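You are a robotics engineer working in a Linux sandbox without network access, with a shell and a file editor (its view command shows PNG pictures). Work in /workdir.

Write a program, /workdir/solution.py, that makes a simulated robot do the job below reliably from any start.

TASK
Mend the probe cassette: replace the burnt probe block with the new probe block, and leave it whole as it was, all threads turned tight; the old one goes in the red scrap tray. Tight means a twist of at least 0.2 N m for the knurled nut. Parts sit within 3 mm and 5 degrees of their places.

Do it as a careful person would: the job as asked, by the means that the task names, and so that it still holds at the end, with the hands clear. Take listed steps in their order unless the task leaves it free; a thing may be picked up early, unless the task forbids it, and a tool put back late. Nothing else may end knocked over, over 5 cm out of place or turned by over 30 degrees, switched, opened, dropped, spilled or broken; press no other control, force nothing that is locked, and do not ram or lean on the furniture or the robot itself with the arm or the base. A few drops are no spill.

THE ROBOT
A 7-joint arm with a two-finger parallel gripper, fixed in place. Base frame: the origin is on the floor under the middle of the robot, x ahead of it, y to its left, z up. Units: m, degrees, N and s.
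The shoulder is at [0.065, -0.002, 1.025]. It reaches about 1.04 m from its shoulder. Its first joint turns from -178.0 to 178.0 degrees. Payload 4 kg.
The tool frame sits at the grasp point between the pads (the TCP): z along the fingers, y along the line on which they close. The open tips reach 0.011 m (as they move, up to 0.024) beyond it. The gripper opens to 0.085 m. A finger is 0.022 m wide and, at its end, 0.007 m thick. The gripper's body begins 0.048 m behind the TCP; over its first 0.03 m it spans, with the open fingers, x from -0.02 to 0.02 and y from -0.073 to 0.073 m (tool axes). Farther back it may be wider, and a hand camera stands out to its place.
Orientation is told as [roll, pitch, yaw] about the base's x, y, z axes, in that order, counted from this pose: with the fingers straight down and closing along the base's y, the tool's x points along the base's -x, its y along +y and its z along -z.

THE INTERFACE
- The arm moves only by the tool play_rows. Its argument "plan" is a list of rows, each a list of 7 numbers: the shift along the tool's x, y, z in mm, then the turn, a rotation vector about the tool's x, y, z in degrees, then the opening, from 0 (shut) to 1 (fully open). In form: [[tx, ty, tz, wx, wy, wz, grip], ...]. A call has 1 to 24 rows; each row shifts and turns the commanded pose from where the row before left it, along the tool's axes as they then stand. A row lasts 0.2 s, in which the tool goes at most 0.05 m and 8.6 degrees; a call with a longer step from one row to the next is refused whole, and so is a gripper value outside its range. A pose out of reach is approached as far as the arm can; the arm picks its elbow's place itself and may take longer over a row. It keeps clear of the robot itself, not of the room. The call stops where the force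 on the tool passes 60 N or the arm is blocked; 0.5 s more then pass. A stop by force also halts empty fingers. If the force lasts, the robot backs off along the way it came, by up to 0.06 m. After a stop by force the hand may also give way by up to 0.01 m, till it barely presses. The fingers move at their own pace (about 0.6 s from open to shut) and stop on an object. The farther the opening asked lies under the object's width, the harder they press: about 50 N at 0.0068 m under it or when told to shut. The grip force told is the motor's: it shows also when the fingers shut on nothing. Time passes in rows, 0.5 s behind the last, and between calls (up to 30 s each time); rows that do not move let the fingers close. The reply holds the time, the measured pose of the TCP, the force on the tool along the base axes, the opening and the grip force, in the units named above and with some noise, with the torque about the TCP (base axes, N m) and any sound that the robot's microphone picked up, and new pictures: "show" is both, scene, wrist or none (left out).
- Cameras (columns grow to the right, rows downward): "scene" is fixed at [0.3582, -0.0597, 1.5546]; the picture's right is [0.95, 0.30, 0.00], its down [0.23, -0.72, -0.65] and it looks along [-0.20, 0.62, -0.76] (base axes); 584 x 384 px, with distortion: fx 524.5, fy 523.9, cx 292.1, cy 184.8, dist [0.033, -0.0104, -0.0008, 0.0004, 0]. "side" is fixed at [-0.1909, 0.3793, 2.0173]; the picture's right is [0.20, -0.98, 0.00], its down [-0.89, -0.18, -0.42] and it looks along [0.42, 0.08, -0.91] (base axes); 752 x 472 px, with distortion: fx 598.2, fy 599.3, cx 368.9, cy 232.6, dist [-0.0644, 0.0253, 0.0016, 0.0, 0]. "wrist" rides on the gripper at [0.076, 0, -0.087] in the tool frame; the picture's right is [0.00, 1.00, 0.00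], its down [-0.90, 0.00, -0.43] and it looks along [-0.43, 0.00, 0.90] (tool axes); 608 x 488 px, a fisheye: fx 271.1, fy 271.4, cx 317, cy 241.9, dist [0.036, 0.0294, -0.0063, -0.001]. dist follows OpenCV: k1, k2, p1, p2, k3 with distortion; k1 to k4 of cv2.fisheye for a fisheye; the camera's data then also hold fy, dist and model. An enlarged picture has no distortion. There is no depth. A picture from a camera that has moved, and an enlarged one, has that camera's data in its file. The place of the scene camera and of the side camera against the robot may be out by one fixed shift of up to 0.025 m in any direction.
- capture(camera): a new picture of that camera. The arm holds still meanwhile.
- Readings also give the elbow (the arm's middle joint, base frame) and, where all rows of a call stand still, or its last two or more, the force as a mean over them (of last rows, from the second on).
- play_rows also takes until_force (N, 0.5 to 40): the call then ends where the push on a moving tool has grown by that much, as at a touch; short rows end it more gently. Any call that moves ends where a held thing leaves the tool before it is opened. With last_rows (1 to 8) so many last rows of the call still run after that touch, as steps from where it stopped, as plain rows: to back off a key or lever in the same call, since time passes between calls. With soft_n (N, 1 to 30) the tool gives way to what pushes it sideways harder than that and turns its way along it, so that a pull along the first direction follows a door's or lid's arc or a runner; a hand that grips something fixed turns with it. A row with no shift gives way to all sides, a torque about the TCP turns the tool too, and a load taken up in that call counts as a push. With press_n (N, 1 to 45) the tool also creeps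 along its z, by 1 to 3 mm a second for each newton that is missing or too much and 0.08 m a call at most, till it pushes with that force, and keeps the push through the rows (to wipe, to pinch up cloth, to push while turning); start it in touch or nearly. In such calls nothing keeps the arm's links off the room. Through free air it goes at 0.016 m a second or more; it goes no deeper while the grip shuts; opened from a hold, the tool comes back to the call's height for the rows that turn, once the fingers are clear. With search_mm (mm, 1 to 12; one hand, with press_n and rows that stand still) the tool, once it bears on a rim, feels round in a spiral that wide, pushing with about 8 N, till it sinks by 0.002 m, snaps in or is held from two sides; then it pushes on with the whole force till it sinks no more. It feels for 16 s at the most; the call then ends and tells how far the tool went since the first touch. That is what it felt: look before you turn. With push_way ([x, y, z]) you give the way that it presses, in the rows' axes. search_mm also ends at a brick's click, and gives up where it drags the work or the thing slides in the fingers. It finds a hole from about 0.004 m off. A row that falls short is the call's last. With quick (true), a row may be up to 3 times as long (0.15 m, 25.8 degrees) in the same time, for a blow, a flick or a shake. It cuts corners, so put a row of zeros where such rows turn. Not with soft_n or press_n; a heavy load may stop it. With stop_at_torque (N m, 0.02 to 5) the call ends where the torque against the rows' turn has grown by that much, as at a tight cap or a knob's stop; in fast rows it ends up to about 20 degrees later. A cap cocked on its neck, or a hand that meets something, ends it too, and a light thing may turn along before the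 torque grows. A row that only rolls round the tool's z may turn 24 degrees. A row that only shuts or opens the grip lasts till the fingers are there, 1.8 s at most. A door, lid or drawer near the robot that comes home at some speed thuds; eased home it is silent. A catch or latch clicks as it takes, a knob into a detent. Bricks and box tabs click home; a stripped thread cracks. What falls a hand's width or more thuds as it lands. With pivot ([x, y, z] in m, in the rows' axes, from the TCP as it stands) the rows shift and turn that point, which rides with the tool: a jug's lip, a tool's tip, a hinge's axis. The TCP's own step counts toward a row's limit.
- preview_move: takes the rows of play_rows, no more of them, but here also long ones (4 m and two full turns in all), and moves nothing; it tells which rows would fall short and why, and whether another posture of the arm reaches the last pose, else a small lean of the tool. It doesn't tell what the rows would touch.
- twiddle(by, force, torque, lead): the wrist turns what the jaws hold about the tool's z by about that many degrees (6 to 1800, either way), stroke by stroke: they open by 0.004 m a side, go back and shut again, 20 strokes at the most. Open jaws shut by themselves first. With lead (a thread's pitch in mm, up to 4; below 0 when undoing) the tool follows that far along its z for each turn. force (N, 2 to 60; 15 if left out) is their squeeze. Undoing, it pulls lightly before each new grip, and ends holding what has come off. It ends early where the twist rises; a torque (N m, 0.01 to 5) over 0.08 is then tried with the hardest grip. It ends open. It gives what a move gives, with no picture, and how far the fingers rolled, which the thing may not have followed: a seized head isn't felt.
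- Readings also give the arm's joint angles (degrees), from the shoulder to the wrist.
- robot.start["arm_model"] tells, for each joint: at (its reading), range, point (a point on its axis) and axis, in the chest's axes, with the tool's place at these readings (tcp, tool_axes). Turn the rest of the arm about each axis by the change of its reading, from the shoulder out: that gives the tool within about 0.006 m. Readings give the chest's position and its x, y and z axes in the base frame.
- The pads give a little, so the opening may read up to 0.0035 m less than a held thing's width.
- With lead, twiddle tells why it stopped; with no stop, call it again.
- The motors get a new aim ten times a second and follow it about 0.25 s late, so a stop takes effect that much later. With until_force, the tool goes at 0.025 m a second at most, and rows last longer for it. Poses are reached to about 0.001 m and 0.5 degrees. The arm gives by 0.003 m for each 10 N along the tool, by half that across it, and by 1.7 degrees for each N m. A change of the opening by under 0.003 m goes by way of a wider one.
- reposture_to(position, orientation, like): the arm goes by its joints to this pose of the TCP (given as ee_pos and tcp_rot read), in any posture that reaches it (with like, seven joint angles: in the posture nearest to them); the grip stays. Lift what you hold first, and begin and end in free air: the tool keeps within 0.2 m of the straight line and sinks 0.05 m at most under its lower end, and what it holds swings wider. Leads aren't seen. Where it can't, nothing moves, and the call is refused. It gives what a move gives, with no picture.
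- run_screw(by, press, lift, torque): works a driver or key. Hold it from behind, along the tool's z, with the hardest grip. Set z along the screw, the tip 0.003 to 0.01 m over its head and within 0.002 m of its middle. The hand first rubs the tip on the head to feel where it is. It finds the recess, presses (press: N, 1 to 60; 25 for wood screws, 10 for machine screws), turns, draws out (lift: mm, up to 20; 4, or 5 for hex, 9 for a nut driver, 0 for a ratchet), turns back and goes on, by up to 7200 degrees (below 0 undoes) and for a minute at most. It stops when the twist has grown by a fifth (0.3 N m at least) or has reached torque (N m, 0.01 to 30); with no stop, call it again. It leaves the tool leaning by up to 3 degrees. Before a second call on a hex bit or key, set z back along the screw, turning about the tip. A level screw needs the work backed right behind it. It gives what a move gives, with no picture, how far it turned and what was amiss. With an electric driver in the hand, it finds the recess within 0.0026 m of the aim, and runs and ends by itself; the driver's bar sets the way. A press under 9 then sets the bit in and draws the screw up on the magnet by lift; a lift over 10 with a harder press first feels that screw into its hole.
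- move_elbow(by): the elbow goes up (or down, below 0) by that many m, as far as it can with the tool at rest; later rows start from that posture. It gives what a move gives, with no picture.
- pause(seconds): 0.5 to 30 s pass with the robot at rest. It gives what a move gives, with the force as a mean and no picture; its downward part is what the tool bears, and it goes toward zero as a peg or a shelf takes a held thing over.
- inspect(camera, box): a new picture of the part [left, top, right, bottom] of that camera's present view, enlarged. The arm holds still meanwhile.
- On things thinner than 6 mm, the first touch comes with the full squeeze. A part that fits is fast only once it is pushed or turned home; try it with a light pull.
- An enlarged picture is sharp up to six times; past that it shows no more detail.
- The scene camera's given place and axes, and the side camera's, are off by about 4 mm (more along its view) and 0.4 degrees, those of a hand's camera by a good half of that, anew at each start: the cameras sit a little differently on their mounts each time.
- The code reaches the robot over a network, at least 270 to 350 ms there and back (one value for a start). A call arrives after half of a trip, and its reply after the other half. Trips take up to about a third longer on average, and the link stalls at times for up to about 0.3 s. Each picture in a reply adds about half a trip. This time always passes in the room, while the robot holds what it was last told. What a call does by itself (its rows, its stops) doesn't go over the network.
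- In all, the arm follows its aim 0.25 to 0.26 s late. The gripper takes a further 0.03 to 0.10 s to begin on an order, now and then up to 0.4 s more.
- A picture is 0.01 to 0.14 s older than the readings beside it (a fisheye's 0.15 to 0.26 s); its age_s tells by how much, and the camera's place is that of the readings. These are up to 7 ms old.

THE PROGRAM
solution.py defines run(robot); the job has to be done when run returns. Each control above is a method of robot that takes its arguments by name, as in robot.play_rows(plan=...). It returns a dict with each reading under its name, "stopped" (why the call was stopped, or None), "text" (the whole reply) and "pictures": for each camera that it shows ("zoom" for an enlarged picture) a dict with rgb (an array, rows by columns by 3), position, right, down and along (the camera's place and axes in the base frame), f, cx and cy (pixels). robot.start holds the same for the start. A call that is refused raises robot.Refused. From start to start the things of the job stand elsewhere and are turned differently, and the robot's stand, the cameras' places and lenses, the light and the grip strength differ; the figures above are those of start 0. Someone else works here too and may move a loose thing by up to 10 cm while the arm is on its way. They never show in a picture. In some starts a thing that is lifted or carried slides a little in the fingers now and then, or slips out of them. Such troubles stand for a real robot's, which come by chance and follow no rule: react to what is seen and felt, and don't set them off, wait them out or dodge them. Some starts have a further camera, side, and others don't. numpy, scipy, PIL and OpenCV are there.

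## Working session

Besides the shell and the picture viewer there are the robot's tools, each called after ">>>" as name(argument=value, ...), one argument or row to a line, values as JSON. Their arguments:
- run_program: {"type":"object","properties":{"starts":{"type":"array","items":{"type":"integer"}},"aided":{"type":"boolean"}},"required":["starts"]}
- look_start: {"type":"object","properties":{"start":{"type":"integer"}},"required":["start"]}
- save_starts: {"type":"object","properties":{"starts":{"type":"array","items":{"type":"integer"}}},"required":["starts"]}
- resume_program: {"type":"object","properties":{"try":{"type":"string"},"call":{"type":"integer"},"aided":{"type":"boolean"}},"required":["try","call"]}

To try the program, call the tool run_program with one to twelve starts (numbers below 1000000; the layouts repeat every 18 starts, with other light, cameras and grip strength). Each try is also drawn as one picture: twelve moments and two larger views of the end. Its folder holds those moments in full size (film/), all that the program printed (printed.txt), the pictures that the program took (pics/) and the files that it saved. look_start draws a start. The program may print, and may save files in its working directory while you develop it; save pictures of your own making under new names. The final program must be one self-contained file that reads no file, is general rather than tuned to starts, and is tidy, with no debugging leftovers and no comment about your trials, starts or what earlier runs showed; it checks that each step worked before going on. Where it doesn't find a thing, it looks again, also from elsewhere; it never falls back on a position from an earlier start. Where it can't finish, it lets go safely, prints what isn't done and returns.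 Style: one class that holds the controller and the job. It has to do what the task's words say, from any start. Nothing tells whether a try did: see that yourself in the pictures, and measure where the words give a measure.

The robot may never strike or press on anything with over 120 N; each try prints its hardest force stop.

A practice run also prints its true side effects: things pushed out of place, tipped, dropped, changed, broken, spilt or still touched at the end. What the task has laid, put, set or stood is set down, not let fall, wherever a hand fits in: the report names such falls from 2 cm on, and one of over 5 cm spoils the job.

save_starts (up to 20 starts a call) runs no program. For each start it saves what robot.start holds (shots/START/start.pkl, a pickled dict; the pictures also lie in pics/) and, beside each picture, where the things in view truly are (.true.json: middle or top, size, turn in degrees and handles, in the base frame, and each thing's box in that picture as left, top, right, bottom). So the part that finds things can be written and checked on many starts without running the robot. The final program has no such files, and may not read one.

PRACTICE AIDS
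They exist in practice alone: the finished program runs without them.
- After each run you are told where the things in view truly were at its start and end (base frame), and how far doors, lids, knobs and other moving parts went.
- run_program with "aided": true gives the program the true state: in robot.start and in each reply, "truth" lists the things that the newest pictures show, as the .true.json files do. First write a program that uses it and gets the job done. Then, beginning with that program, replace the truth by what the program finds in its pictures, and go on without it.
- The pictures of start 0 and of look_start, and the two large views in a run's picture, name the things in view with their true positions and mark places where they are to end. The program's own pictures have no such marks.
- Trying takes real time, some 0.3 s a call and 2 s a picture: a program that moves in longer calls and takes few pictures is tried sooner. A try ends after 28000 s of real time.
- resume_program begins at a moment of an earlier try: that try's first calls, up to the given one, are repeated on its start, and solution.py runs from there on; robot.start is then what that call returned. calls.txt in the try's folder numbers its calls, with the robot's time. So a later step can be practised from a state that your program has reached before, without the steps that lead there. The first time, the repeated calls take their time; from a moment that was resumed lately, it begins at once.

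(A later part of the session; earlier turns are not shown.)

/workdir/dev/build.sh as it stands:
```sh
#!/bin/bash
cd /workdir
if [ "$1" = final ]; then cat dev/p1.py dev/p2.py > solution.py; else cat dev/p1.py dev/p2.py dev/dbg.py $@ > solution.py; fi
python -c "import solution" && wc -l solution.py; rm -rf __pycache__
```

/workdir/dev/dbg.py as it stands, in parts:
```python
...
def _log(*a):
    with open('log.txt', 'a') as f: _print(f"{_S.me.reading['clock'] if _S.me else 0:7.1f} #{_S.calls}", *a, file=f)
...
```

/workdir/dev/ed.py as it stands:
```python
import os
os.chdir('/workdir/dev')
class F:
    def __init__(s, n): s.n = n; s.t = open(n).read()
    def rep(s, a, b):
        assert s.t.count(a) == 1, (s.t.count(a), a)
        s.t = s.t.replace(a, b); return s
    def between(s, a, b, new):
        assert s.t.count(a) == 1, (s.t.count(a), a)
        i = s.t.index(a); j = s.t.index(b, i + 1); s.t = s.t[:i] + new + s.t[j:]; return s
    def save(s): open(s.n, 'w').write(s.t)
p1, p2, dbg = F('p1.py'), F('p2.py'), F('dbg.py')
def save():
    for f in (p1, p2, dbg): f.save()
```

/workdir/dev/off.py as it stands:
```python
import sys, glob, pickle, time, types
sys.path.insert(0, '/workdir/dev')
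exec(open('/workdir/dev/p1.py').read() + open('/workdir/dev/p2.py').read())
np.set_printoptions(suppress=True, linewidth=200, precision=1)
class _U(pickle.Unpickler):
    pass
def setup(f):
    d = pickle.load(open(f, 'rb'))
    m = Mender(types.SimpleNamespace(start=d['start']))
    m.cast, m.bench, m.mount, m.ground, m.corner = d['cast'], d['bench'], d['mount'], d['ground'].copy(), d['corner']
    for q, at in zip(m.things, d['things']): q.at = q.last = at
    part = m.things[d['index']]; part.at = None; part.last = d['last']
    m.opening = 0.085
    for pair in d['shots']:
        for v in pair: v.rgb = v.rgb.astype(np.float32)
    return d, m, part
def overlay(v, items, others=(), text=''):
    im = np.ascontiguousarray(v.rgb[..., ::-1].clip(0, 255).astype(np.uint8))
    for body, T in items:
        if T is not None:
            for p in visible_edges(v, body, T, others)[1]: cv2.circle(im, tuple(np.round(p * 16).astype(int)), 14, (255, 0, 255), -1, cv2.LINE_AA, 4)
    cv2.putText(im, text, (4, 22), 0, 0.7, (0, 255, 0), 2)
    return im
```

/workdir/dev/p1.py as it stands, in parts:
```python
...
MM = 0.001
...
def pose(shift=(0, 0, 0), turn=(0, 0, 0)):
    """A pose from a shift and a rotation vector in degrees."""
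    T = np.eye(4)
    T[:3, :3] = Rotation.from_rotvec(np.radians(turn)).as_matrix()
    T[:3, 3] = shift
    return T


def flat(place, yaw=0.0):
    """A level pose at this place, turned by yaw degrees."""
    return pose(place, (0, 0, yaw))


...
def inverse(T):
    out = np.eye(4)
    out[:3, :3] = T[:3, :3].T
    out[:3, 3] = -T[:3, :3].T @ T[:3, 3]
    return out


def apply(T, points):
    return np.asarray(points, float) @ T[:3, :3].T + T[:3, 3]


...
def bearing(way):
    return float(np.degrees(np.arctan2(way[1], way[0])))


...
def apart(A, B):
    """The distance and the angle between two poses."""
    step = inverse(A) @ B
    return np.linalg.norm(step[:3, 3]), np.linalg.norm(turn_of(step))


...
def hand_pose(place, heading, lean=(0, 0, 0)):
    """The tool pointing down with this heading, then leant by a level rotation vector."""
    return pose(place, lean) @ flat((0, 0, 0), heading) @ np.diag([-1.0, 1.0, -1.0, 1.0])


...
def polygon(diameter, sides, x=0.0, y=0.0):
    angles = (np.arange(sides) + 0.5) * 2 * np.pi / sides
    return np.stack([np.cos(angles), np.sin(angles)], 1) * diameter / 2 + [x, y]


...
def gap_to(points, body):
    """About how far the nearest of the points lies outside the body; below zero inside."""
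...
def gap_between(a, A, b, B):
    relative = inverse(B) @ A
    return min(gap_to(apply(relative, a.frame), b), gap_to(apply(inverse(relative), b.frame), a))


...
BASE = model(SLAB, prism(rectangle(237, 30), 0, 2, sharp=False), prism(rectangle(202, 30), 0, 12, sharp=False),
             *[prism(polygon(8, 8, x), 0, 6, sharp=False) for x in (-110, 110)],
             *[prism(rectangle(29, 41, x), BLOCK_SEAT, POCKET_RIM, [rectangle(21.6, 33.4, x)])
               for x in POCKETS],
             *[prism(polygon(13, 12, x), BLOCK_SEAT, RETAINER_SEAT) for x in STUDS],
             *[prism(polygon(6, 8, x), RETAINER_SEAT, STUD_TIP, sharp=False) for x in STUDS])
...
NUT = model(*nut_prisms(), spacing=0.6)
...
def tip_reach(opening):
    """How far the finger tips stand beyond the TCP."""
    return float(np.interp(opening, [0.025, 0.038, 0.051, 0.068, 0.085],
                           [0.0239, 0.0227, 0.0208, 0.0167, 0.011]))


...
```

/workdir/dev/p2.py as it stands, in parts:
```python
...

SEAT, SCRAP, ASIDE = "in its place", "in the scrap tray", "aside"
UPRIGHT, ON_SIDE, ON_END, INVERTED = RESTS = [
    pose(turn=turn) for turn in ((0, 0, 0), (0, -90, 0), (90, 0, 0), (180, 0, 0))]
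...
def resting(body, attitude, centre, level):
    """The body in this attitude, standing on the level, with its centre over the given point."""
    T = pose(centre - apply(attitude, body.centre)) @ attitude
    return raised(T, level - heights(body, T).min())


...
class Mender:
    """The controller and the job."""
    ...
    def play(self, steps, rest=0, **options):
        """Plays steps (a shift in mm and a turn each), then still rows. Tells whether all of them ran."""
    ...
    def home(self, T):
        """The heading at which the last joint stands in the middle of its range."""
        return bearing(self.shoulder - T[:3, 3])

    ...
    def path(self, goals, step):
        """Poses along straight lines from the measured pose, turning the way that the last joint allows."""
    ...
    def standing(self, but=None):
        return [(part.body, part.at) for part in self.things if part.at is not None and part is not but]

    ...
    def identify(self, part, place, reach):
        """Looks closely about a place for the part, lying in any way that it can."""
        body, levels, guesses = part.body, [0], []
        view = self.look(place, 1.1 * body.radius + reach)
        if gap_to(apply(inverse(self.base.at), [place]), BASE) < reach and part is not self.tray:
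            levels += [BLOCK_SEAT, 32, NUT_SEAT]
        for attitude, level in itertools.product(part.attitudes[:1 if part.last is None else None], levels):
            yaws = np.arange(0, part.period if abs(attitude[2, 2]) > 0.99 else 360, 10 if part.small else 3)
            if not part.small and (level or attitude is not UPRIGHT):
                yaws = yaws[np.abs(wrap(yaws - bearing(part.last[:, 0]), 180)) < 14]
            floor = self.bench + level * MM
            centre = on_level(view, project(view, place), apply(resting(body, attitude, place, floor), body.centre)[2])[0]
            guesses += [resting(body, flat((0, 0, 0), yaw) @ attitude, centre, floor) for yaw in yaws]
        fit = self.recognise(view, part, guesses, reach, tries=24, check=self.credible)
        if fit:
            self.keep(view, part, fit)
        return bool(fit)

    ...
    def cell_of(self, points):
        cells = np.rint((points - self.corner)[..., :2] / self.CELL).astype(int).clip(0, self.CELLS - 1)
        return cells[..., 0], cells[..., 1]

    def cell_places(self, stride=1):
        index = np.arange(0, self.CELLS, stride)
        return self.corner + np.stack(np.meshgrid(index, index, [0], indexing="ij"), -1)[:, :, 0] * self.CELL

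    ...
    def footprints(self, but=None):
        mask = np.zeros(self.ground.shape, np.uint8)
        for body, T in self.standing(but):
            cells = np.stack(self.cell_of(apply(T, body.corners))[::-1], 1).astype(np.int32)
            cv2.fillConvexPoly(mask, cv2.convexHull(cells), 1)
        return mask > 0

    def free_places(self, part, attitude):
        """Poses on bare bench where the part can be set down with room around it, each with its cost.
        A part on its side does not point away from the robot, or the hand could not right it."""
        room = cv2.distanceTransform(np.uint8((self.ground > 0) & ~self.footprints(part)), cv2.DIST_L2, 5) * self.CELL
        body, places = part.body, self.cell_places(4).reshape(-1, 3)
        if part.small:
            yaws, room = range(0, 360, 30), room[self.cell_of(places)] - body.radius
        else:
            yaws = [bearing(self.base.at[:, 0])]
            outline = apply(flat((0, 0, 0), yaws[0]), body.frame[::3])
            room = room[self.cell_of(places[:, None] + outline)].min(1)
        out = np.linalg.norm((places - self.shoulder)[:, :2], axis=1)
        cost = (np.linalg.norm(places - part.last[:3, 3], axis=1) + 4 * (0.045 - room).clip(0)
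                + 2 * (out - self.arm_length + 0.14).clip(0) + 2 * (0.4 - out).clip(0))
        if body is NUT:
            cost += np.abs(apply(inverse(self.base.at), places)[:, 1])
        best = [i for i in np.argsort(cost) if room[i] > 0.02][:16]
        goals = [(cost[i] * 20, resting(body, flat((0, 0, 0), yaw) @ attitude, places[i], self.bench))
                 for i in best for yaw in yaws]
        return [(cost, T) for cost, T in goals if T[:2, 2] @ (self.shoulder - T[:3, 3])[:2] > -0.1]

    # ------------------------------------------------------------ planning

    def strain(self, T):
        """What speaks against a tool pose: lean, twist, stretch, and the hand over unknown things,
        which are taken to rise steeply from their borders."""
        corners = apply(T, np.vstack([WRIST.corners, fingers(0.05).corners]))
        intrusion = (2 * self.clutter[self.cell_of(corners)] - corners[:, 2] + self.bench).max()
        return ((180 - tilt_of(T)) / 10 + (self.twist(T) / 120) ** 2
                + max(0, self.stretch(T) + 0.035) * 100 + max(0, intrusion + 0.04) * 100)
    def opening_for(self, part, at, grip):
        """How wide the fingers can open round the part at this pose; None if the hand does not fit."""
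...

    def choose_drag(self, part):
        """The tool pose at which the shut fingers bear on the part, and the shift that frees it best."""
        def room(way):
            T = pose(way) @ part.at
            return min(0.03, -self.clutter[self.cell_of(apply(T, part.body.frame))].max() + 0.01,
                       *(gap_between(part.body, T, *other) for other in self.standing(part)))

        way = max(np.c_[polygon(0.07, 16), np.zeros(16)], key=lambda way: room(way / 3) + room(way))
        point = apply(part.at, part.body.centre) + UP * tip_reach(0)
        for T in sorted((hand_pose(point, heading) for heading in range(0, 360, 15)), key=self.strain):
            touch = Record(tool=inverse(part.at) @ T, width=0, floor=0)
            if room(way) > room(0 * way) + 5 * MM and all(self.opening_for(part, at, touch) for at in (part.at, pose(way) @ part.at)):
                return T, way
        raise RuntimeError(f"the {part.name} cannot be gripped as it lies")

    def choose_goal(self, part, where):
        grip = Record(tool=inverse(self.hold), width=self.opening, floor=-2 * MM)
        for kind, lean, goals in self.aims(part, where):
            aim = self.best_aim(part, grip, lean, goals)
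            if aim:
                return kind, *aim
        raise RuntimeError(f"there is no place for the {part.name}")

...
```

```bash
cd /workdir/dev; python - <<'E'
from ed import *
p2.between('    def free_places(self','    # ------------------------------------------------------------ planning','''    def free_places(self, part, attitude):
        """Poses on bare bench where the part can be set down with room around it, each with its cost.
        A part that is yet to be righted gets a new, wide place, and lies across the arm's way."""
        body, upright = part.body, attitude is UPRIGHT
        places = self.cell_places(4 if upright else 8).reshape(-1, 3)
        room = cv2.distanceTransform(np.uint8((self.ground > 0) & ~self.footprints(part)), cv2.DIST_L2, 5) * self.CELL
        if part.small:
            yaws, room = range(0, 360, 30), room[self.cell_of(places)] - body.radius
        else:
            yaws = [bearing(self.base.at[:, 0])]
            outline = apply(flat((0, 0, 0), yaws[0]), body.frame[::3])
            room = room[self.cell_of(places[:, None] + outline)].min(1)
        way, out = (np.linalg.norm((places - point)[:, :2], axis=1) for point in (part.last[:3, 3], self.shoulder))
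        cost = way + 4 * (0.045 - room).clip(0) + 2 * (out - self.arm_length + 0.14).clip(0) + 2 * (0.4 - out).clip(0)
        if not upright:
            cost += (way < 0.04) + 3 * (0.08 - room).clip(0)
        elif self.near_cassette(part.last[:3, 3], 0.01) and body is NUT:
            cost += np.abs(apply(inverse(self.base.at), places)[:, 1])
        best = [i for i in np.argsort(cost) if room[i] > 0.02][:24]
        goals = [(cost[i] * 20, resting(body, flat((0, 0, 0), yaw) @ attitude, places[i], self.bench))
                 for i in best for yaw in yaws]
        return [(cost, T) for cost, T in goals if abs(flat((0, 0, 0), self.home(T))[:, 0] @ T[:, 2]) < 0.55]

    def near_cassette(self, point, distance):
        return gap_to(apply(inverse(self.base.at), [(*point[:2], self.bench)]), BASE) < distance

''')
p2.rep('''        if gap_to(apply(inverse(self.base.at), [place]), BASE) < reach and part is not self.tray:''','''        if self.near_cassette(place, reach + 0.02) and part is not self.tray:''')
p2.between('    def choose_drag(self','    def choose_goal(self','''    def choose_drag(self, part):
        """The tool pose at which the shut fingers bear on the part, and the shift that frees it best."""
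        def room(way):
            T = pose(way) @ part.at
            return min(0.03, 0.025 - self.clutter[self.cell_of(apply(T, part.body.frame))].max(),
                       *(gap_between(part.body, T, *other) for other in self.standing(part)))

        way = max(np.c_[polygon(0.07, 16), np.zeros(16)], key=lambda way: room(way / 3) + room(way))
        centre, outward = apply(part.at, part.body.centre), flat((0, 0, 0), self.home(part.at))[:3, 1]
        poses = [hand_pose(centre, heading, lean * outward) @ pose((0, 0, -tip_reach(0)))
                 for heading in range(0, 360, 15) for lean in (0, 15)]
        for T in sorted(poses, key=self.strain) if room(way) > room(0 * way) + 5 * MM else ():
            touch = Record(tool=inverse(part.at) @ T, width=0, floor=0)
            if all(self.opening_for(part, at, touch) for at in (part.at, pose(way) @ part.at)):
                return T, way
        raise RuntimeError(f"the {part.name} cannot be gripped as it lies")

''')
save()
E
rm /tmp/at_start7_drop_3.npy; timeout 550 python t_grip.py | sed 's/aside //g; s/in the scrap//; s/ tilt / t/g; s/ lean / l/g; s/ [0-9]*s / /g' | cut -c1-190
```

```text
start10/drop_0     knurled  t180/180 | w25 c2.4 l50 -> t90 l40 | w25 c1.5 l30 -> t0 l60 
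start11/drop_0     knurled  t 17/17 | w25 c0.1 l12 -> t0 l10 
start12/drop_0     knurled  t 47/46 | w25 c0.8 l8 -> t0 l40 
start13/drop_0     knurled  t 90/90 | w25 c1.5 l30 -> t0 l60 
start3/drop_0      knurled  t180/180 | w25 c2.4 l50 -> t90 l40 | w25 c1.5 l30 -> t0 l60 
start4/drop_0      knurled  t 47/45 | w25 c0.8 l8 -> t0 l50 
start5/drop_0      knurled  t 59/60 | w25 c0.8 l20 -> t0 l40 
start7/drop_0      knurled  t180/180 | w25 c2.4 l50 -> t90 l40 | w25 c1.5 l30 -> t0 l60 
start8/drop_0      knurled  t 90/90 | w25 c1.5 l30 -> t0 l60 
start9/drop_0      knurled  t180/180 | w25 c1.5 l0 -> t180 l0 | w25 c3.1 l40 -> t90 l50 | w25 c1.5 l30 -> t0 l60 
start11/drop_1     knurled  t180/180 | w25 c3.1 l40 -> t90 l50 | w25 c1.5 l30 -> t0 l60 
start12/drop_1     knurled  t  0/0 | w25 c0.0 l0 -> t0 l0 
start13/drop_1     knurled  t 90/90 | w25 c1.5 l30 -> t0 l60 
start3/drop_1      knurled  t180/180 | w25 c1.5 l0 -> t180 l0 | w25 c1.5 l0 -> t180 l0 | w25 c3.1 l40 -> t90 l50 | w25 c1.5 l30 -> t0 l60 
start4/drop_1      knurled  t180/180 | w25 c2.4 l50 -> t90 l40 | w25 c1.5 l30 -> t0 l60 
start5/drop_1      knurled  t  0/0 | w25 c0.6 l0 -> t0 l0 
start7/drop_1      knurled  t180/180 | w25 c2.4 l50 -> t90 l40 | w25 c1.5 l30 -> t0 l60 
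start9/drop_1      knurled  t  0/0 | w25 c0.6 l0 -> t0 l0 
start11/drop_2     guide pl t180/180 | drag [ 6.8 34.3] | NO DRAG
start12/drop_2     guide pl t 20/21 | drag [-19.5  29.1] | w52 c0.6 l0 -> t0 l0 
start13/drop_2     guide pl t 17/17 | drag [ 6.9 34.3] | w52 c0.0 l0 -> t0 l0 
start3/drop_2      guide pl t  0/0 | drag [-6.7 34.4] | w52 c0.0 l0 -> t0 l0 
start4/drop_2      guide pl t  0/0 | drag [-6.7 34.4] | w52 c0.0 l0 -> t0 l0 
start5/drop_2      guide pl t  0/0 | drag [-7.  34.3] | w52 c0.0 l0 -> t0 l0 
start7/drop_2      guide pl t 16/16 | drag [29.1 19.4] | drag [19.5 29.1] | w52 c0.0 l0 -> t0 l0 
start8/drop_2      guide pl t  0/0 | drag [-6.8 34.3] | w52 c0.0 l0 -> t0 l0 
start9/drop_2      guide pl t 21/21 | drag [-19.5  29.1] | w52 c0.6 l0 -> t0 l0 
start11/drop_3     retainer t180/0 | drag [-34.3  -6.9] | w44 c0.6 l0 -> t0 l0 
start12/drop_3     retainer t  2/0 | w44 c0.0 l0 -> t0 l0 
start13/drop_3     retainer t 22/22 | drag [ -6.9 -34.3] | w44 c0.0 l0 -> t0 l0 
start3/drop_3      retainer t 19/20 | w44 c0.0 l20 -> t0 l0 
start4/drop_3      retainer t 15/13 | w44 c0.0 l13 -> t0 l0 
start5/drop_3      retainer t 15/15 | w44 c0.0 l15 -> t0 l0 
start7/drop_3      retainer t  4/3 | w44 c0.0 l3 -> t0 l0 
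start8/drop_3      retainer t  0/0 | drag [  6.8 -34.3] | w44 c0.0 l0 -> t0 l0 
start9/drop_3      retainer t 33/32 | w44 c0.0 l32 -> t0 l0 
start11/drop_4     old prob t 90/90 | w32 c1.5 l30 -> t0 l60 | w20 c0.0 l0 ->  tray t0 l0 
start12/drop_4     old prob t 90/90 | w32 c1.8 l30 -> t90 l30 | w32 c1.5 l30 -> t0 l60 | w32 c0.1 l10 ->  tray t0 l10 
start13/drop_4     old prob t 90/90 | w20 c0.3 l30 -> t0 l60 | w32 c0.0 l0 ->  tray t0 l0 
start3/drop_4      old prob t 90/90 | drag [34.4  6.6] | w32 c0.5 l0 -> t90 l0 | w32 c1.5 l30 -> t0 l60 | w32 c0.0 l0 ->  tray t0 l0 
start4/drop_4      old prob t 90/90 | w32 c1.5 l30 -> t0 l60 | w20 c0.0 l0 ->  tray t0 l0 
start5/drop_4      old prob t 90/90 | w20 c0.5 l0 -> t90 l0 | w20 c0.1 l60 ->  tray t0 l30 
start7/drop_4      old prob t 66/90 | NO DRAG
start8/drop_4      old prob t 90/90 | w32 c1.5 l30 -> t0 l60 | w32 c0.0 l0 ->  tray t0 l0 
start9/drop_4      old prob t 90/90 | w32 c1.5 l30 -> t90 l30 | w32 c1.5 l30 -> t0 l60 | w32 c0.0 l0 ->  tray t0 l0 
```

```bash
cd /workdir/dev; cat > x_slip.py <<'E'

# ======== injected drops (development only) ========
_rng = np.random.default_rng()
_carry, _count, _P = Mender.carry, {}, 0.4
def _slip_carry(self, goal):
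    part = self.held
    if _count.get(id(part), 0) >= 1 or _rng.random() > _P or apart(self.tool, goal)[0] < 0.03:
        return _carry(self, goal)
    _count[id(part)] = _count.get(id(part), 0) + 1
    move = self.move
    def cut(*path, **k):
        del self.move
        poses = self.path(path, 0.015)
        n = _rng.integers(2, len(poses))
        move(*poses[:n], step=0.016)
        at, order = self.tool @ self.hold, self.order
        _log('INJECT', part.name, 'from', np.round(apply(inverse(self.base.at), at[:3, 3]) * 1000), f'{n}/{len(poses)}')
        self.order = self.opening + 0.008
        self.held = None; self.play([], rest=3); self.held = part
        self.order = order
        return move(*poses[n:n + 3], rest=3)
    self.move = cut
    return _carry(self, goal)
Mender.carry = _slip_carry
E
./build.sh dev/x_slip.py
cat > sum.sh <<'E'
#!/bin/bash
for d in /workdir/runs/$1_*; do echo "== $(basename $d) $(grep -c 'PRINT done' $d/log.txt) $(tail -1 $d/log.txt)"; grep -E "INJECT|DRAG|slipped|Stopped|could not" $d/log.txt | cut -c1-${2:-130}; done
E
chmod +x sum.sh
```

```text
1577 solution.py
```

>>> run_program(
  starts=[0,1,2,3,6,7,9,11,13,14,15,17],
  aided=true,
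)

```text
start 0: the program ran to its end; ended at 1091 s after 536 calls; force stops 0; side effects: none; picture: runs/017_start0/film.png
truly, at the start (base frame, m): probe block middle [0.206, 0.554, 0.775], turned -45.0 degrees; probe block middle [0.257, 0.503, 0.775], turned -45.0 degrees; new probe block middle [0.105, 0.618, 0.761], turned 115.0 degrees; retainer plate middle [0.232, 0.529, 0.782], turned -45.0 degrees; guide plate middle [0.232, 0.529, 0.793], turned -45.0 degrees; knurled nut middle [0.18, 0.581, 0.799], turned -45.0 degrees; knurled nut middle [0.284, 0.477, 0.799], turned -45.0 degrees; burnt probe block middle [0.232, 0.529, 0.775], turned -45.0 degrees; red scrap tray top [0.444, 0.444, 0.744], turned -45.0 degrees
truly, at the end (base frame, m): probe block middle [0.206, 0.555, 0.775], turned -45.0 degrees; probe block middle [0.257, 0.504, 0.775], turned -45.0 degrees; new probe block middle [0.232, 0.529, 0.775], turned 135.0 degrees; retainer plate middle [0.232, 0.53, 0.782], turned -45.0 degrees; guide plate middle [0.232, 0.529, 0.793], turned -45.0 degrees; knurled nut middle [0.18, 0.581, 0.799], turned 28.0 degrees; knurled nut middle [0.284, 0.477, 0.799], turned 52.0 degrees; burnt probe block middle [0.446, 0.445, 0.765], turned -135.0 degrees; red scrap tray top [0.444, 0.444, 0.744], turned -45.0 degrees; scrap tray middle [0.444, 0.444, 0.752], turned -45.0 degrees; leaflet middle [0.467, 0.757, 0.873], turned -30.0 degrees; power relay middle [0.674, 0.2, 0.757], turned -55.0 degrees; power relay middle [0.723, 0.25, 0.757], turned -50.0 degrees; relay kit tray middle [0.759, 0.221, 0.746], turned -45.0 degrees; relay guard middle [0.81, 0.272, 0.76], turned -43.0 degrees
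the new probe block slipped out of the fingers

start 1: the program ran to its end; ended at 1169 s after 607 calls; force stops 0; side effects: none; picture: runs/017_start1/film.png
truly, at the start (base frame, m): probe block middle [0.206, 0.554, 0.775], turned -45.0 degrees; probe block middle [0.257, 0.503, 0.775], turned -45.0 degrees; new probe block middle [0.251, 0.651, 0.761], turned -9.0 degrees; retainer plate middle [0.232, 0.529, 0.782], turned -45.0 degrees; guide plate middle [0.232, 0.529, 0.793], turned -45.0 degrees; knurled nut middle [0.18, 0.581, 0.799], turned -45.0 degrees; knurled nut middle [0.284, 0.477, 0.799], turned -45.0 degrees; burnt probe block middle [0.232, 0.529, 0.775], turned -45.0 degrees; red scrap tray top [0.444, 0.444, 0.744], turned -45.0 degrees; scrap tray middle [0.444, 0.444, 0.752], turned -45.0 degrees; power relay middle [0.674, 0.2, 0.757], turned -55.0 degrees
truly, at the end (base frame, m): probe block middle [0.207, 0.554, 0.775], turned -45.0 degrees; probe block middle [0.258, 0.503, 0.775], turned -45.0 degrees; new probe block middle [0.232, 0.529, 0.775], turned 135.0 degrees; retainer plate middle [0.232, 0.529, 0.782], turned -45.0 degrees; guide plate middle [0.232, 0.53, 0.793], turned -45.0 degrees; knurled nut middle [0.18, 0.581, 0.799], turned 143.0 degrees; knurled nut middle [0.284, 0.477, 0.799], turned 176.0 degrees; burnt probe block middle [0.443, 0.444, 0.765], turned -45.0 degrees; red scrap tray top [0.446, 0.443, 0.744], turned -45.0 degrees; scrap tray middle [0.446, 0.443, 0.752], turned -45.0 degrees; leaflet middle [0.444, 0.735, 0.873], turned -51.0 degrees; power relay middle [0.674, 0.2, 0.757], turned -55.0 degrees; power relay middle [0.723, 0.25, 0.757], turned -50.0 degrees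; relay kit tray middle [0.759, 0.221, 0.746], turned -45.0 degrees; relay guard middle [0.81, 0.272, 0.76], turned -43.0 degrees
the guide plate slipped out of the fingers
the retainer plate slipped out of the fingers
the burnt probe block slipped out of the fingers

start 2: the program ran to its end; ended at 1259 s after 628 calls; force stops 0; side effects: none; picture: runs/017_start2/film.png
truly, at the start (base frame, m): probe block middle [0.277, 0.625, 0.775], turned -45.0 degrees; probe block middle [0.328, 0.574, 0.775], turned -45.0 degrees; new probe block middle [0.129, 0.638, 0.761], turned -113.0 degrees; retainer plate middle [0.303, 0.6, 0.782], turned -45.0 degrees; guide plate middle [0.303, 0.6, 0.793], turned -45.0 degrees; knurled nut middle [0.25, 0.652, 0.799], turned -45.0 degrees; knurled nut middle [0.355, 0.547, 0.799], turned -45.0 degrees; burnt probe block middle [0.303, 0.6, 0.775], turned -45.0 degrees; red scrap tray top [0.515, 0.515, 0.744], turned -45.0 degrees
truly, at the end (base frame, m): probe block middle [0.277, 0.625, 0.775], turned -45.0 degrees; probe block middle [0.328, 0.574, 0.775], turned -45.0 degrees; new probe block middle [0.303, 0.6, 0.775], turned -44.0 degrees; retainer plate middle [0.303, 0.6, 0.782], turned -45.0 degrees; guide plate middle [0.302, 0.6, 0.793], turned -45.0 degrees; knurled nut middle [0.25, 0.652, 0.799], turned -34.0 degrees; knurled nut middle [0.355, 0.547, 0.799], turned 26.0 degrees; burnt probe block middle [0.509, 0.521, 0.765], turned -127.0 degrees; red scrap tray top [0.515, 0.515, 0.744], turned -45.0 degrees; scrap tray middle [0.515, 0.515, 0.752], turned -45.0 degrees; leaflet middle [0.501, 0.789, 0.873], turned -45.0 degrees; power relay middle [0.745, 0.271,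 0.757], turned -55.0 degrees; power relay middle [0.794, 0.32, 0.757], turned -50.0 degrees; relay kit tray middle [0.829, 0.292, 0.746], turned -45.0 degrees; relay guard middle [0.88, 0.343, 0.76], turned -43.0 degrees
the knurled nut slipped out of the fingers
the burnt probe block slipped out of the fingers
the guide plate slipped out of the fingers
the knurled nut slipped out of the fingers

start 3: the program ran to its end; ended at 1310 s after 674 calls; force stops 0; side effects: none; picture: runs/017_start3/film.png
truly, at the start (base frame, m): probe block middle [0.348, 0.554, 0.775], turned -45.0 degrees; probe block middle [0.399, 0.503, 0.775], turned -45.0 degrees; new probe block middle [0.355, 0.773, 0.761], turned 143.0 degrees; retainer plate middle [0.373, 0.529, 0.782], turned -45.0 degrees; guide plate middle [0.373, 0.529, 0.793], turned -45.0 degrees; knurled nut middle [0.321, 0.581, 0.799], turned -45.0 degrees; knurled nut middle [0.426, 0.477, 0.799], turned -45.0 degrees; burnt probe block middle [0.373, 0.529, 0.775], turned -45.0 degrees; red scrap tray top [0.585, 0.444, 0.744], turned -45.0 degrees
truly, at the end (base frame, m): probe block middle [0.348, 0.554, 0.775], turned -45.0 degrees; probe block middle [0.399, 0.503, 0.775], turned -45.0 degrees; new probe block middle [0.373, 0.529, 0.775], turned -45.0 degrees; retainer plate middle [0.373, 0.529, 0.782], turned -45.0 degrees; guide plate middle [0.373, 0.53, 0.793], turned -45.0 degrees; knurled nut middle [0.321, 0.581, 0.799], turned 146.0 degrees; knurled nut middle [0.426, 0.477, 0.799], turned 27.0 degrees; burnt probe block middle [0.584, 0.444, 0.765], turned -135.0 degrees; red scrap tray top [0.585, 0.444, 0.744], turned -45.0 degrees; scrap tray middle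 [0.585, 0.444, 0.752], turned -45.0 degrees; leaflet middle [0.598, 0.761, 0.873], turned -39.0 degrees; power relay middle [0.815, 0.2, 0.757], turned -55.0 degrees; power relay middle [0.865, 0.25, 0.757], turned -50.0 degrees; relay kit tray middle [0.9, 0.221, 0.746], turned -45.0 degrees; relay guard middle [0.951, 0.272, 0.76], turned -43.0 degrees
the new probe block slipped out of the fingers
the retainer plate slipped out of the fingers
the guide plate slipped out of the fingers

start 6: the program ran to its end; ended at 709 s after 389 calls; force stops 0; side effects: none; picture: runs/017_start6/film.png
truly, at the start (base frame, m): probe block middle [0.277, 0.554, 0.775], turned -45.0 degrees; probe block middle [0.328, 0.503, 0.775], turned -45.0 degrees; new probe block middle [0.348, 0.663, 0.761], turned 114.0 degrees; retainer plate middle [0.303, 0.529, 0.782], turned -45.0 degrees; guide plate middle [0.303, 0.529, 0.793], turned -45.0 degrees; knurled nut middle [0.25, 0.581, 0.799], turned -45.0 degrees; knurled nut middle [0.355, 0.477, 0.799], turned -45.0 degrees; burnt probe block middle [0.303, 0.529, 0.775], turned -45.0 degrees; red scrap tray top [0.515, 0.444, 0.744], turned -45.0 degrees; scrap tray middle [0.515, 0.444, 0.752], turned -45.0 degrees; power relay middle [0.745, 0.2, 0.757], turned -55.0 degrees; power relay middle [0.794, 0.25, 0.757], turned -50.0 degrees
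truly, at the end (base frame, m): probe block middle [0.277, 0.554, 0.775], turned -45.0 degrees; probe block middle [0.328, 0.503, 0.775], turned -45.0 degrees; new probe block middle [0.302, 0.529, 0.775], turned 135.0 degrees; retainer plate middle [0.256, 0.485, 0.744], turned -44.0 degrees; guide plate middle [0.213, 0.442, 0.747], turned -45.0 degrees; knurled nut middle [0.133, 0.586, 0.749], turned -135.0 degrees; knurled nut middle [0.423, 0.329, 0.749], turned 76.0 degrees; burnt probe block middle [0.514, 0.445, 0.765], turned -45.0 degrees; red scrap tray top [0.515, 0.444, 0.744], turned -45.0 degrees; scrap tray middle [0.515, 0.444, 0.752], turned -45.0 degrees; leaflet middle [0.517, 0.748, 0.873], turned -52.0 degrees
the knurled nut slipped out of the fingers
the knurled nut slipped out of the fingers
the burnt probe block slipped out of the fingers
the retainer plate slipped out of the fingers
Stopped: the retainer plate cannot be gripped as it lies. Not done: put the retainer plate back; put the guide plate back; tighten the first nut; tighten the second nut; check the whole.

start 7: the program ran to its end; ended at 1027 s after 582 calls; force stops 0; side effects: none; picture: runs/017_start7/film.png
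truly, at the start (base frame, m): probe block middle [0.348, 0.554, 0.775], turned -45.0 degrees; probe block middle [0.399, 0.503, 0.775], turned -45.0 degrees; new probe block middle [0.333, 0.481, 0.761], turned 141.0 degrees; retainer plate middle [0.373, 0.529, 0.782], turned -45.0 degrees; guide plate middle [0.373, 0.529, 0.793], turned -45.0 degrees; knurled nut middle [0.321, 0.581, 0.799], turned -45.0 degrees; knurled nut middle [0.426, 0.477, 0.799], turned -45.0 degrees; burnt probe block middle [0.373, 0.529, 0.775], turned -45.0 degrees; red scrap tray top [0.585, 0.444, 0.744], turned -45.0 degrees
truly, at the end (base frame, m): probe block middle [0.348, 0.555, 0.775], turned -45.0 degrees; probe block middle [0.399, 0.504, 0.775], turned -45.0 degrees; new probe block middle [0.373, 0.529, 0.775], turned 135.0 degrees; retainer plate middle [0.324, 0.47, 0.744], turned -45.0 degrees; guide plate middle [0.253, 0.425, 0.747], turned -45.0 degrees; knurled nut middle [0.206, 0.57, 0.749], turned 105.0 degrees; knurled nut middle [0.477, 0.377, 0.749], turned 165.0 degrees; burnt probe block middle [0.588, 0.446, 0.765], turned -134.0 degrees; red scrap tray top [0.585, 0.444, 0.744], turned -45.0 degrees; scrap tray middle [0.585, 0.444, 0.752], turned -45.0 degrees; leaflet middle [0.58, 0.724, 0.873], turned -51.0 degrees
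the knurled nut slipped out of the fingers
the retainer plate slipped out of the fingers
Stopped: the retainer plate does not get in its place. Not done: put the retainer plate back; put the guide plate back; tighten the first nut; tighten the second nut; check the whole.

start 9: the program ran to its end; ended at 1328 s after 684 calls; force stops 0; side effects: none; picture: runs/017_start9/film.png
truly, at the start (base frame, m): probe block middle [0.348, 0.625, 0.775], turned -45.0 degrees; probe block middle [0.399, 0.574, 0.775], turned -45.0 degrees; new probe block middle [0.235, 0.549, 0.761], turned -95.0 degrees; retainer plate middle [0.373, 0.6, 0.782], turned -45.0 degrees; guide plate middle [0.373, 0.6, 0.793], turned -45.0 degrees; knurled nut middle [0.321, 0.652, 0.799], turned -45.0 degrees; knurled nut middle [0.426, 0.547, 0.799], turned -45.0 degrees; burnt probe block middle [0.373, 0.6, 0.775], turned -45.0 degrees; red scrap tray top [0.585, 0.515, 0.744], turned -45.0 degrees
truly, at the end (base frame, m): probe block middle [0.348, 0.625, 0.775], turned -45.0 degrees; probe block middle [0.399, 0.574, 0.775], turned -45.0 degrees; new probe block middle [0.373, 0.6, 0.775], turned -45.0 degrees; retainer plate middle [0.373, 0.599, 0.782], turned -45.0 degrees; guide plate middle [0.374, 0.6, 0.793], turned -44.0 degrees; knurled nut middle [0.321, 0.652, 0.799], turned -35.0 degrees; knurled nut middle [0.426, 0.547, 0.799], turned 143.0 degrees; burnt probe block middle [0.587, 0.515, 0.765], turned -45.0 degrees; red scrap tray top [0.585, 0.515, 0.744], turned -45.0 degrees; scrap tray middle [0.585, 0.515, 0.752], turned -45.0 degrees; power relay middle [0.815, 0.271, 0.757], turned -55.0 degrees; leaflet middle [0.581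, 0.804, 0.873], turned -52.0 degrees; power relay middle [0.865, 0.32, 0.757], turned -50.0 degrees; relay kit tray middle [0.9, 0.292, 0.746], turned -45.0 degrees; relay guard middle [0.951, 0.343, 0.76], turned -43.0 degrees
the knurled nut slipped out of the fingers
the burnt probe block slipped out of the fingers
the retainer plate slipped out of the fingers

start 11: the program ran to its end; ended at 410 s after 201 calls; force stops 0; side effects: none; picture: runs/017_start11/film.png
truly, at the start (base frame, m): probe block middle [0.488, 0.096, 0.775], turned -90.0 degrees; probe block middle [0.488, 0.024, 0.775], turned -90.0 degrees; new probe block middle [0.628, 0.099, 0.761], turned -76.0 degrees; retainer plate middle [0.488, 0.06, 0.782], turned -90.0 degrees; guide plate middle [0.488, 0.06, 0.793], turned -90.0 degrees; knurled nut middle [0.488, 0.134, 0.799], turned -90.0 degrees; knurled nut middle [0.488, -0.014, 0.799], turned -90.0 degrees; burnt probe block middle [0.488, 0.06, 0.775], turned -90.0 degrees; red scrap tray top [0.578, -0.15, 0.744], turned -90.0 degrees; power relay middle [0.568, -0.485, 0.757], turned -100.0 degrees; scrap tray middle [0.578, -0.15, 0.752], turned -90.0 degrees
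truly, at the end (base frame, m): probe block middle [0.488, 0.096, 0.775], turned -90.0 degrees; probe block middle [0.488, 0.024, 0.775], turned -90.0 degrees; new probe block middle [0.628, 0.099, 0.761], turned -76.0 degrees; retainer plate middle [0.557, 0.06, 0.744], turned -90.0 degrees; guide plate middle [0.403, 0.124, 0.747], turned -90.0 degrees; knurled nut middle [0.495, 0.243, 0.749], turned 44.0 degrees; knurled nut middle [0.449, -0.124, 0.749], turned 135.0 degrees; burnt probe block middle [0.488, 0.06, 0.775], turned -90.0 degrees; red scrap tray top [0.578, -0.15, 0.744], turned -90.0 degrees; scrap tray middle [0.578, -0.15, 0.752], turned -90.0 degrees; leaflet middle [0.804, 0.061, 0.873], turned -96.0 degrees
the guide plate slipped out of the fingers
the retainer plate slipped out of the fingers
Stopped: the retainer plate cannot be gripped as it lies. Not done: take the retainer plate off; tell the burnt block; put the burnt block in the tray; seat the new block; put the retainer plate back; put the guide plate back; tighten the first nut; tighten the second nut; check the whole.

start 13: the program ran to its end; ended at 1051 s after 564 calls; force stops 0; side effects: none; picture: runs/017_start13/film.png
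truly, at the start (base frame, m): probe block middle [0.488, 0.246, 0.775], turned -90.0 degrees; probe block middle [0.488, 0.174, 0.775], turned -90.0 degrees; new probe block middle [0.41, 0.466, 0.761], turned 13.0 degrees; retainer plate middle [0.488, 0.21, 0.782], turned -90.0 degrees; guide plate middle [0.488, 0.21, 0.793], turned -90.0 degrees; knurled nut middle [0.488, 0.284, 0.799], turned -90.0 degrees; knurled nut middle [0.488, 0.136, 0.799], turned -90.0 degrees; burnt probe block middle [0.488, 0.21, 0.775], turned -90.0 degrees; red scrap tray top [0.578, 0.0, 0.744], turned -90.0 degrees; scrap tray middle [0.578, 0.0, 0.752], turned -90.0 degrees
truly, at the end (base frame, m): probe block middle [0.488, 0.246, 0.775], turned -90.0 degrees; probe block middle [0.488, 0.174, 0.775], turned -90.0 degrees; new probe block middle [0.488, 0.21, 0.775], turned 90.0 degrees; retainer plate middle [0.488, 0.211, 0.782], turned -90.0 degrees; guide plate middle [0.488, 0.211, 0.793], turned -90.0 degrees; knurled nut middle [0.488, 0.284, 0.799], turned -79.0 degrees; knurled nut middle [0.488, 0.136, 0.799], turned 6.0 degrees; burnt probe block middle [0.581, 0.001, 0.765], turned -180.0 degrees; red scrap tray top [0.578, 0.0, 0.744], turned -90.0 degrees; scrap tray middle [0.578, 0.0, 0.752], turned -90.0 degrees; leaflet middle [0.822, 0.21, 0.873], turned -98.0 degrees; power relay middle [0.568, -0.335, 0.757], turned -100.0 degrees; power relay middle [0.638, -0.335, 0.757], turned -95.0 degrees; relay kit tray middle [0.643, -0.38, 0.746], turned -90.0 degrees; relay guard middle [0.715, -0.38, 0.76], turned -88.0 degrees
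the retainer plate slipped out of the fingers
the guide plate slipped out of the fingers
the knurled nut slipped out of the fingers

start 14: the program ran to its end; ended at 422 s after 200 calls; force stops 0; side effects: none; picture: runs/017_start14/film.png
truly, at the start (base frame, m): probe block middle [0.277, 0.625, 0.775], turned -45.0 degrees; probe block middle [0.328, 0.574, 0.775], turned -45.0 degrees; new probe block middle [0.401, 0.453, 0.761], turned 131.0 degrees; retainer plate middle [0.303, 0.6, 0.782], turned -45.0 degrees; guide plate middle [0.303, 0.6, 0.793], turned -45.0 degrees; knurled nut middle [0.25, 0.652, 0.799], turned -45.0 degrees; knurled nut middle [0.355, 0.547, 0.799], turned -45.0 degrees; burnt probe block middle [0.303, 0.6, 0.775], turned -45.0 degrees; red scrap tray top [0.515, 0.515, 0.744], turned -45.0 degrees
truly, at the end (base frame, m): probe block middle [0.278, 0.625, 0.775], turned -44.0 degrees; probe block middle [0.328, 0.575, 0.775], turned -45.0 degrees; new probe block middle [0.401, 0.453, 0.761], turned 131.0 degrees; retainer plate middle [0.303, 0.6, 0.782], turned -45.0 degrees; guide plate middle [0.259, 0.556, 0.755], turned -43.0 degrees; knurled nut middle [0.181, 0.576, 0.749], turned -135.0 degrees; knurled nut middle [0.247, 0.495, 0.749], turned -46.0 degrees; burnt probe block middle [0.303, 0.6, 0.775], turned -45.0 degrees; red scrap tray top [0.515, 0.515, 0.744], turned -45.0 degrees; scrap tray middle [0.515, 0.515, 0.752], turned -45.0 degrees; leaflet middle [0.538, 0.831, 0.873], turned -49.0 degrees
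the knurled nut slipped out of the fingers
the guide plate slipped out of the fingers
Stopped: the guide plate cannot be gripped as it lies. Not done: take the guide plate off; take the retainer plate off; tell the burnt block; put the burnt block in the tray; seat the new block; put the retainer plate back; put the guide plate back; tighten the first nut; tighten the second nut; check the whole.

start 15: the program ran to its end; ended at 480 s after 240 calls; force stops 0; side effects: none; picture: runs/017_start15/film.png
truly, at the start (base frame, m): probe block middle [0.313, 0.59, 0.775], turned -45.0 degrees; probe block middle [0.363, 0.539, 0.775], turned -45.0 degrees; new probe block middle [0.234, 0.559, 0.761], turned 180.0 degrees; retainer plate middle [0.338, 0.564, 0.782], turned -45.0 degrees; guide plate middle [0.338, 0.564, 0.793], turned -45.0 degrees; knurled nut middle [0.286, 0.617, 0.799], turned -45.0 degrees; knurled nut middle [0.39, 0.512, 0.799], turned -45.0 degrees; burnt probe block middle [0.338, 0.564, 0.775], turned -45.0 degrees; red scrap tray top [0.55, 0.479, 0.744], turned -45.0 degrees
truly, at the end (base frame, m): probe block middle [0.312, 0.589, 0.775], turned -45.0 degrees; probe block middle [0.363, 0.538, 0.775], turned -45.0 degrees; new probe block middle [0.234, 0.559, 0.761], turned 180.0 degrees; retainer plate middle [0.379, 0.441, 0.751], turned -41.0 degrees; guide plate middle [0.217, 0.445, 0.747], turned -45.0 degrees; knurled nut middle [0.154, 0.59, 0.749], turned 105.0 degrees; knurled nut middle [0.377, 0.395, 0.749], turned -75.0 degrees; burnt probe block middle [0.338, 0.564, 0.775], turned -45.0 degrees; red scrap tray top [0.55, 0.479, 0.744], turned -45.0 degrees; scrap tray middle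 [0.55, 0.479, 0.752], turned -45.0 degrees
the knurled nut slipped out of the fingers
the retainer plate slipped out of the fingers
Stopped: the retainer plate cannot be gripped as it lies. Not done: take the retainer plate off; tell the burnt block; put the burnt block in the tray; seat the new block; put the retainer plate back; put the guide plate back; tighten the first nut; tighten the second nut; check the whole.

start 17: the program ran to its end; ended at 1281 s after 669 calls; force stops 0; side effects: none; picture: runs/017_start17/film.png
truly, at the start (base frame, m): probe block middle [0.277, 0.625, 0.775], turned -45.0 degrees; probe block middle [0.328, 0.574, 0.775], turned -45.0 degrees; new probe block middle [0.073, 0.544, 0.761], turned 106.0 degrees; retainer plate middle [0.303, 0.6, 0.782], turned -45.0 degrees; guide plate middle [0.303, 0.6, 0.793], turned -45.0 degrees; knurled nut middle [0.25, 0.652, 0.799], turned -45.0 degrees; knurled nut middle [0.355, 0.547, 0.799], turned -45.0 degrees; burnt probe block middle [0.303, 0.6, 0.775], turned -45.0 degrees; red scrap tray top [0.515, 0.515, 0.744], turned -45.0 degrees; scrap tray middle [0.515, 0.515, 0.752], turned -45.0 degrees
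truly, at the end (base frame, m): probe block middle [0.277, 0.625, 0.775], turned -45.0 degrees; probe block middle [0.328, 0.574, 0.775], turned -45.0 degrees; new probe block middle [0.302, 0.599, 0.775], turned -45.0 degrees; retainer plate middle [0.302, 0.6, 0.782], turned -45.0 degrees; guide plate middle [0.303, 0.6, 0.793], turned -45.0 degrees; knurled nut middle [0.25, 0.652, 0.799], turned 151.0 degrees; knurled nut middle [0.355, 0.547, 0.799], turned 172.0 degrees; burnt probe block middle [0.515, 0.516, 0.765], turned -135.0 degrees; red scrap tray top [0.515, 0.515, 0.744], turned -45.0 degrees; scrap tray middle [0.515, 0.515, 0.752], turned -45.0 degrees; leaflet middle [0.513, 0.812, 0.873], turned -52.0 degrees; power relay middle [0.745, 0.271, 0.757], turned -55.0 degrees; power relay middle [0.794, 0.32, 0.757], turned -50.0 degrees; relay kit tray middle [0.829, 0.292, 0.746], turned -45.0 degrees; relay guard middle [0.88, 0.343, 0.76], turned -43.0 degrees
the knurled nut slipped out of the fingers
the knurled nut slipped out of the fingers
the retainer plate slipped out of the fingers
the new probe block slipped out of the fingers
```

```bash
cd /workdir/dev; ./sum.sh 017
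```

```text
== 017_start0 13  1090.9 #536 END real 744
  513.3 #245 INJECT new probe block from [145.  31.  20.] 2/31
  517.0 #247 PRINT the new probe block slipped out of the fingers
== 017_start1 13  1168.6 #607 END real 805
  335.7 #144 INJECT guide plate from [ 0. 33. 67.] 5/22
  339.4 #146 PRINT the guide plate slipped out of the fingers
  352.0 #155 DRAG guide plate [-6.76 34.34  0.  ]
  406.8 #187 INJECT retainer plate from [ 35. 138.  20.] 22/30
  410.5 #189 PRINT the retainer plate slipped out of the fingers
  462.8 #225 INJECT burnt probe block from [-117.  -82.   27.] 25/38
  466.5 #227 PRINT the burnt probe block slipped out of the fingers
  477.0 #236 DRAG burnt probe block [34.31 -6.9   0.  ]
  653.2 #343 DRAG retainer plate [-6.76 34.34 -0.  ]
== 017_start11 4   410.2 #201 END real 311
  349.0 #160 INJECT guide plate from [58. 84. 15.] 19/35
  352.8 #162 PRINT the guide plate slipped out of the fingers
  391.3 #188 INJECT retainer plate from [  1. -69.  29.] 11/37
  394.9 #190 PRINT the retainer plate slipped out of the fingers
  407.0 #199 PRINT Stopped: the retainer plate cannot be gripped as it lies. Not done: take the retainer plate off; tell the burnt
== 017_start13 13  1051.0 #564 END real 723
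  395.5 #186 INJECT retainer plate from [  2. -80.  14.] 13/22
  399.1 #188 PRINT the retainer plate slipped out of the fingers
  583.2 #308 INJECT guide plate from [12. 85. 25.] 8/21
  586.8 #310 PRINT the guide plate slipped out of the fingers
  856.4 #462 PRINT the knurled nut slipped out of the fingers
== 017_start14 3   421.6 #200 END real 310
  182.2 #80 INJECT knurled nut from [-91.  37.  53.] 7/20
  185.9 #82 PRINT the knurled nut slipped out of the fingers
  402.2 #187 INJECT guide plate from [ 0. 46. 61.] 7/29
  405.9 #189 PRINT the guide plate slipped out of the fingers
  418.1 #198 PRINT Stopped: the guide plate cannot be gripped as it lies. Not done: take the guide plate off; take the retainer pl
== 017_start15 4   480.1 #240 END real 369
  182.1 #81 INJECT knurled nut from [-166.   31.   15.] 18/21
  185.6 #83 PRINT the knurled nut slipped out of the fingers
  460.6 #227 INJECT retainer plate from [-116.   56.   22.] 25/46
  464.1 #229 PRINT the retainer plate slipped out of the fingers
  476.8 #238 PRINT Stopped: the retainer plate cannot be gripped as it lies. Not done: take the retainer plate off; tell the burnt
== 017_start17 13  1281.0 #669 END real 861
  179.7 #77 INJECT knurled nut from [-162.   27.   15.] 17/21
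  183.3 #79 PRINT the knurled nut slipped out of the fingers
  369.6 #156 INJECT knurled nut from [78. 77. 17.] 13/19
  373.4 #158 PRINT the knurled nut slipped out of the fingers
  415.4 #188 INJECT guide plate from [-10.  79.  23.] 13/26
  463.3 #220 INJECT retainer plate from [34. 84. 22.] 16/34
  466.9 #222 PRINT the retainer plate slipped out of the fingers
  602.6 #309 INJECT new probe block from [111. 189.  20.] 3/34
  606.3 #311 PRINT the new probe block slipped out of the fingers
== 017_start2 13  1259.0 #628 END real 829
  201.9 #80 INJECT knurled nut from [-182.   34.   14.] 20/21
  205.2 #82 PRINT the knurled nut slipped out of the fingers
  483.4 #217 INJECT burnt probe block from [-179.  -87.   29.] 33/38
  487.5 #219 PRINT the burnt probe block slipped out of the fingers
  531.6 #249 INJECT new probe block from [212. 133.  14.] 10/20
  655.1 #324 INJECT guide plate from [-43.  95.  26.] 9/26
  658.9 #326 PRINT the guide plate slipped out of the fingers
  942.2 #467 INJECT knurled nut from [73.  7. 69.] 15/17
  945.8 #469 PRINT the knurled nut slipped out of the fingers
== 017_start3 13  1309.8 #674 END real 898
  578.0 #276 INJECT new probe block from [141.  34.  17.] 8/37
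  581.8 #278 PRINT the new probe block slipped out of the fingers
  674.5 #339 INJECT retainer plate from [157. 138.  35.] 11/44
  678.3 #341 PRINT the retainer plate slipped out of the fingers
  689.8 #350 DRAG retainer plate [34.34  6.78  0.  ]
  800.8 #419 INJECT guide plate from [-0. 88. 26.] 7/20
  804.5 #421 PRINT the guide plate slipped out of the fingers
  818.9 #430 DRAG guide plate [19.48 29.08  0.  ]
== 017_start6 8   708.6 #389 END real 531
  189.7 #85 INJECT knurled nut from [-122.   15.   16.] 11/21
  193.4 #87 PRINT the knurled nut slipped out of the fingers
  228.2 #112 PRINT the knurled nut slipped out of the fingers
  532.5 #275 INJECT burnt probe block from [-69. -76.  32.] 19/38
  536.1 #277 PRINT the burnt probe block slipped out of the fingers
  685.5 #374 INJECT retainer plate from [ 2. 59. 38.] 32/42
  689.2 #376 PRINT the retainer plate slipped out of the fingers
  705.1 #387 PRINT Stopped: the retainer plate cannot be gripped as it lies. Not done: put the retainer plate back; put the guide 
== 017_start7 8  1027.2 #582 END real 727
  326.8 #133 INJECT knurled nut from [147.  90.  15.] 20/21
  330.1 #135 PRINT the knurled nut slipped out of the fingers
  565.5 #288 INJECT retainer plate from [ 2. 30. 68.] 34/39
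  569.1 #290 PRINT the retainer plate slipped out of the fingers
  584.4 #300 DRAG retainer plate [-29.09  19.46  -0.  ]
  608.1 #315 DRAG retainer plate [-34.32   6.85  -0.  ]
  631.0 #330 DRAG retainer plate [-34.32   6.85  -0.  ]
  654.8 #345 DRAG retainer plate [-34.32   6.85  -0.  ]
  678.5 #360 DRAG retainer plate [-34.32   6.85  -0.  ]
  701.8 #375 DRAG retainer plate [-34.32   6.85  -0.  ]
  725.3 #390 DRAG retainer plate [-34.32   6.85  -0.  ]
  749.1 #405 DRAG retainer plate [-34.32   6.85  -0.  ]
  772.2 #420 DRAG retainer plate [-34.32   6.85  -0.  ]
  795.6 #435 DRAG retainer plate [-34.32   6.85  -0.  ]
  819.0 #450 DRAG retainer plate [-34.32   6.85  -0.  ]
  845.7 #467 DRAG retainer plate [-34.32   6.85  -0.  ]
  868.9 #482 DRAG retainer plate [-34.32   6.85  -0.  ]
  892.7 #497 DRAG retainer plate [-34.32   6.85  -0.  ]
  915.9 #512 DRAG retainer plate [-34.32   6.85  -0.  ]
  942.1 #529 DRAG retainer plate [-34.32   6.85  -0.  ]
  965.9 #544 DRAG retainer plate [-34.32   6.85  -0.  ]
  989.6 #559 DRAG retainer plate [-34.32   6.85  -0.  ]
 1012.3 #574 DRAG retainer plate [-34.32   6.85  -0.  ]
 1024.6 #580 PRINT Stopped: the retainer plate does not get in its place. Not done: put the retainer plate back; put the guide pla
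== 017_start9 13  1328.2 #684 END real 891
  344.3 #133 INJECT knurled nut from [40. 47. 59.] 9/24
  348.0 #135 PRINT the knurled nut slipped out of the fingers
  628.2 #314 INJECT burnt probe block from [-85. -64.  28.] 11/28
  632.0 #316 PRINT the burnt probe block slipped out of the fingers
  776.2 #411 INJECT retainer plate from [ 2. 30. 68.] 24/29
  779.9 #413 PRINT the retainer plate slipped out of the fingers
```

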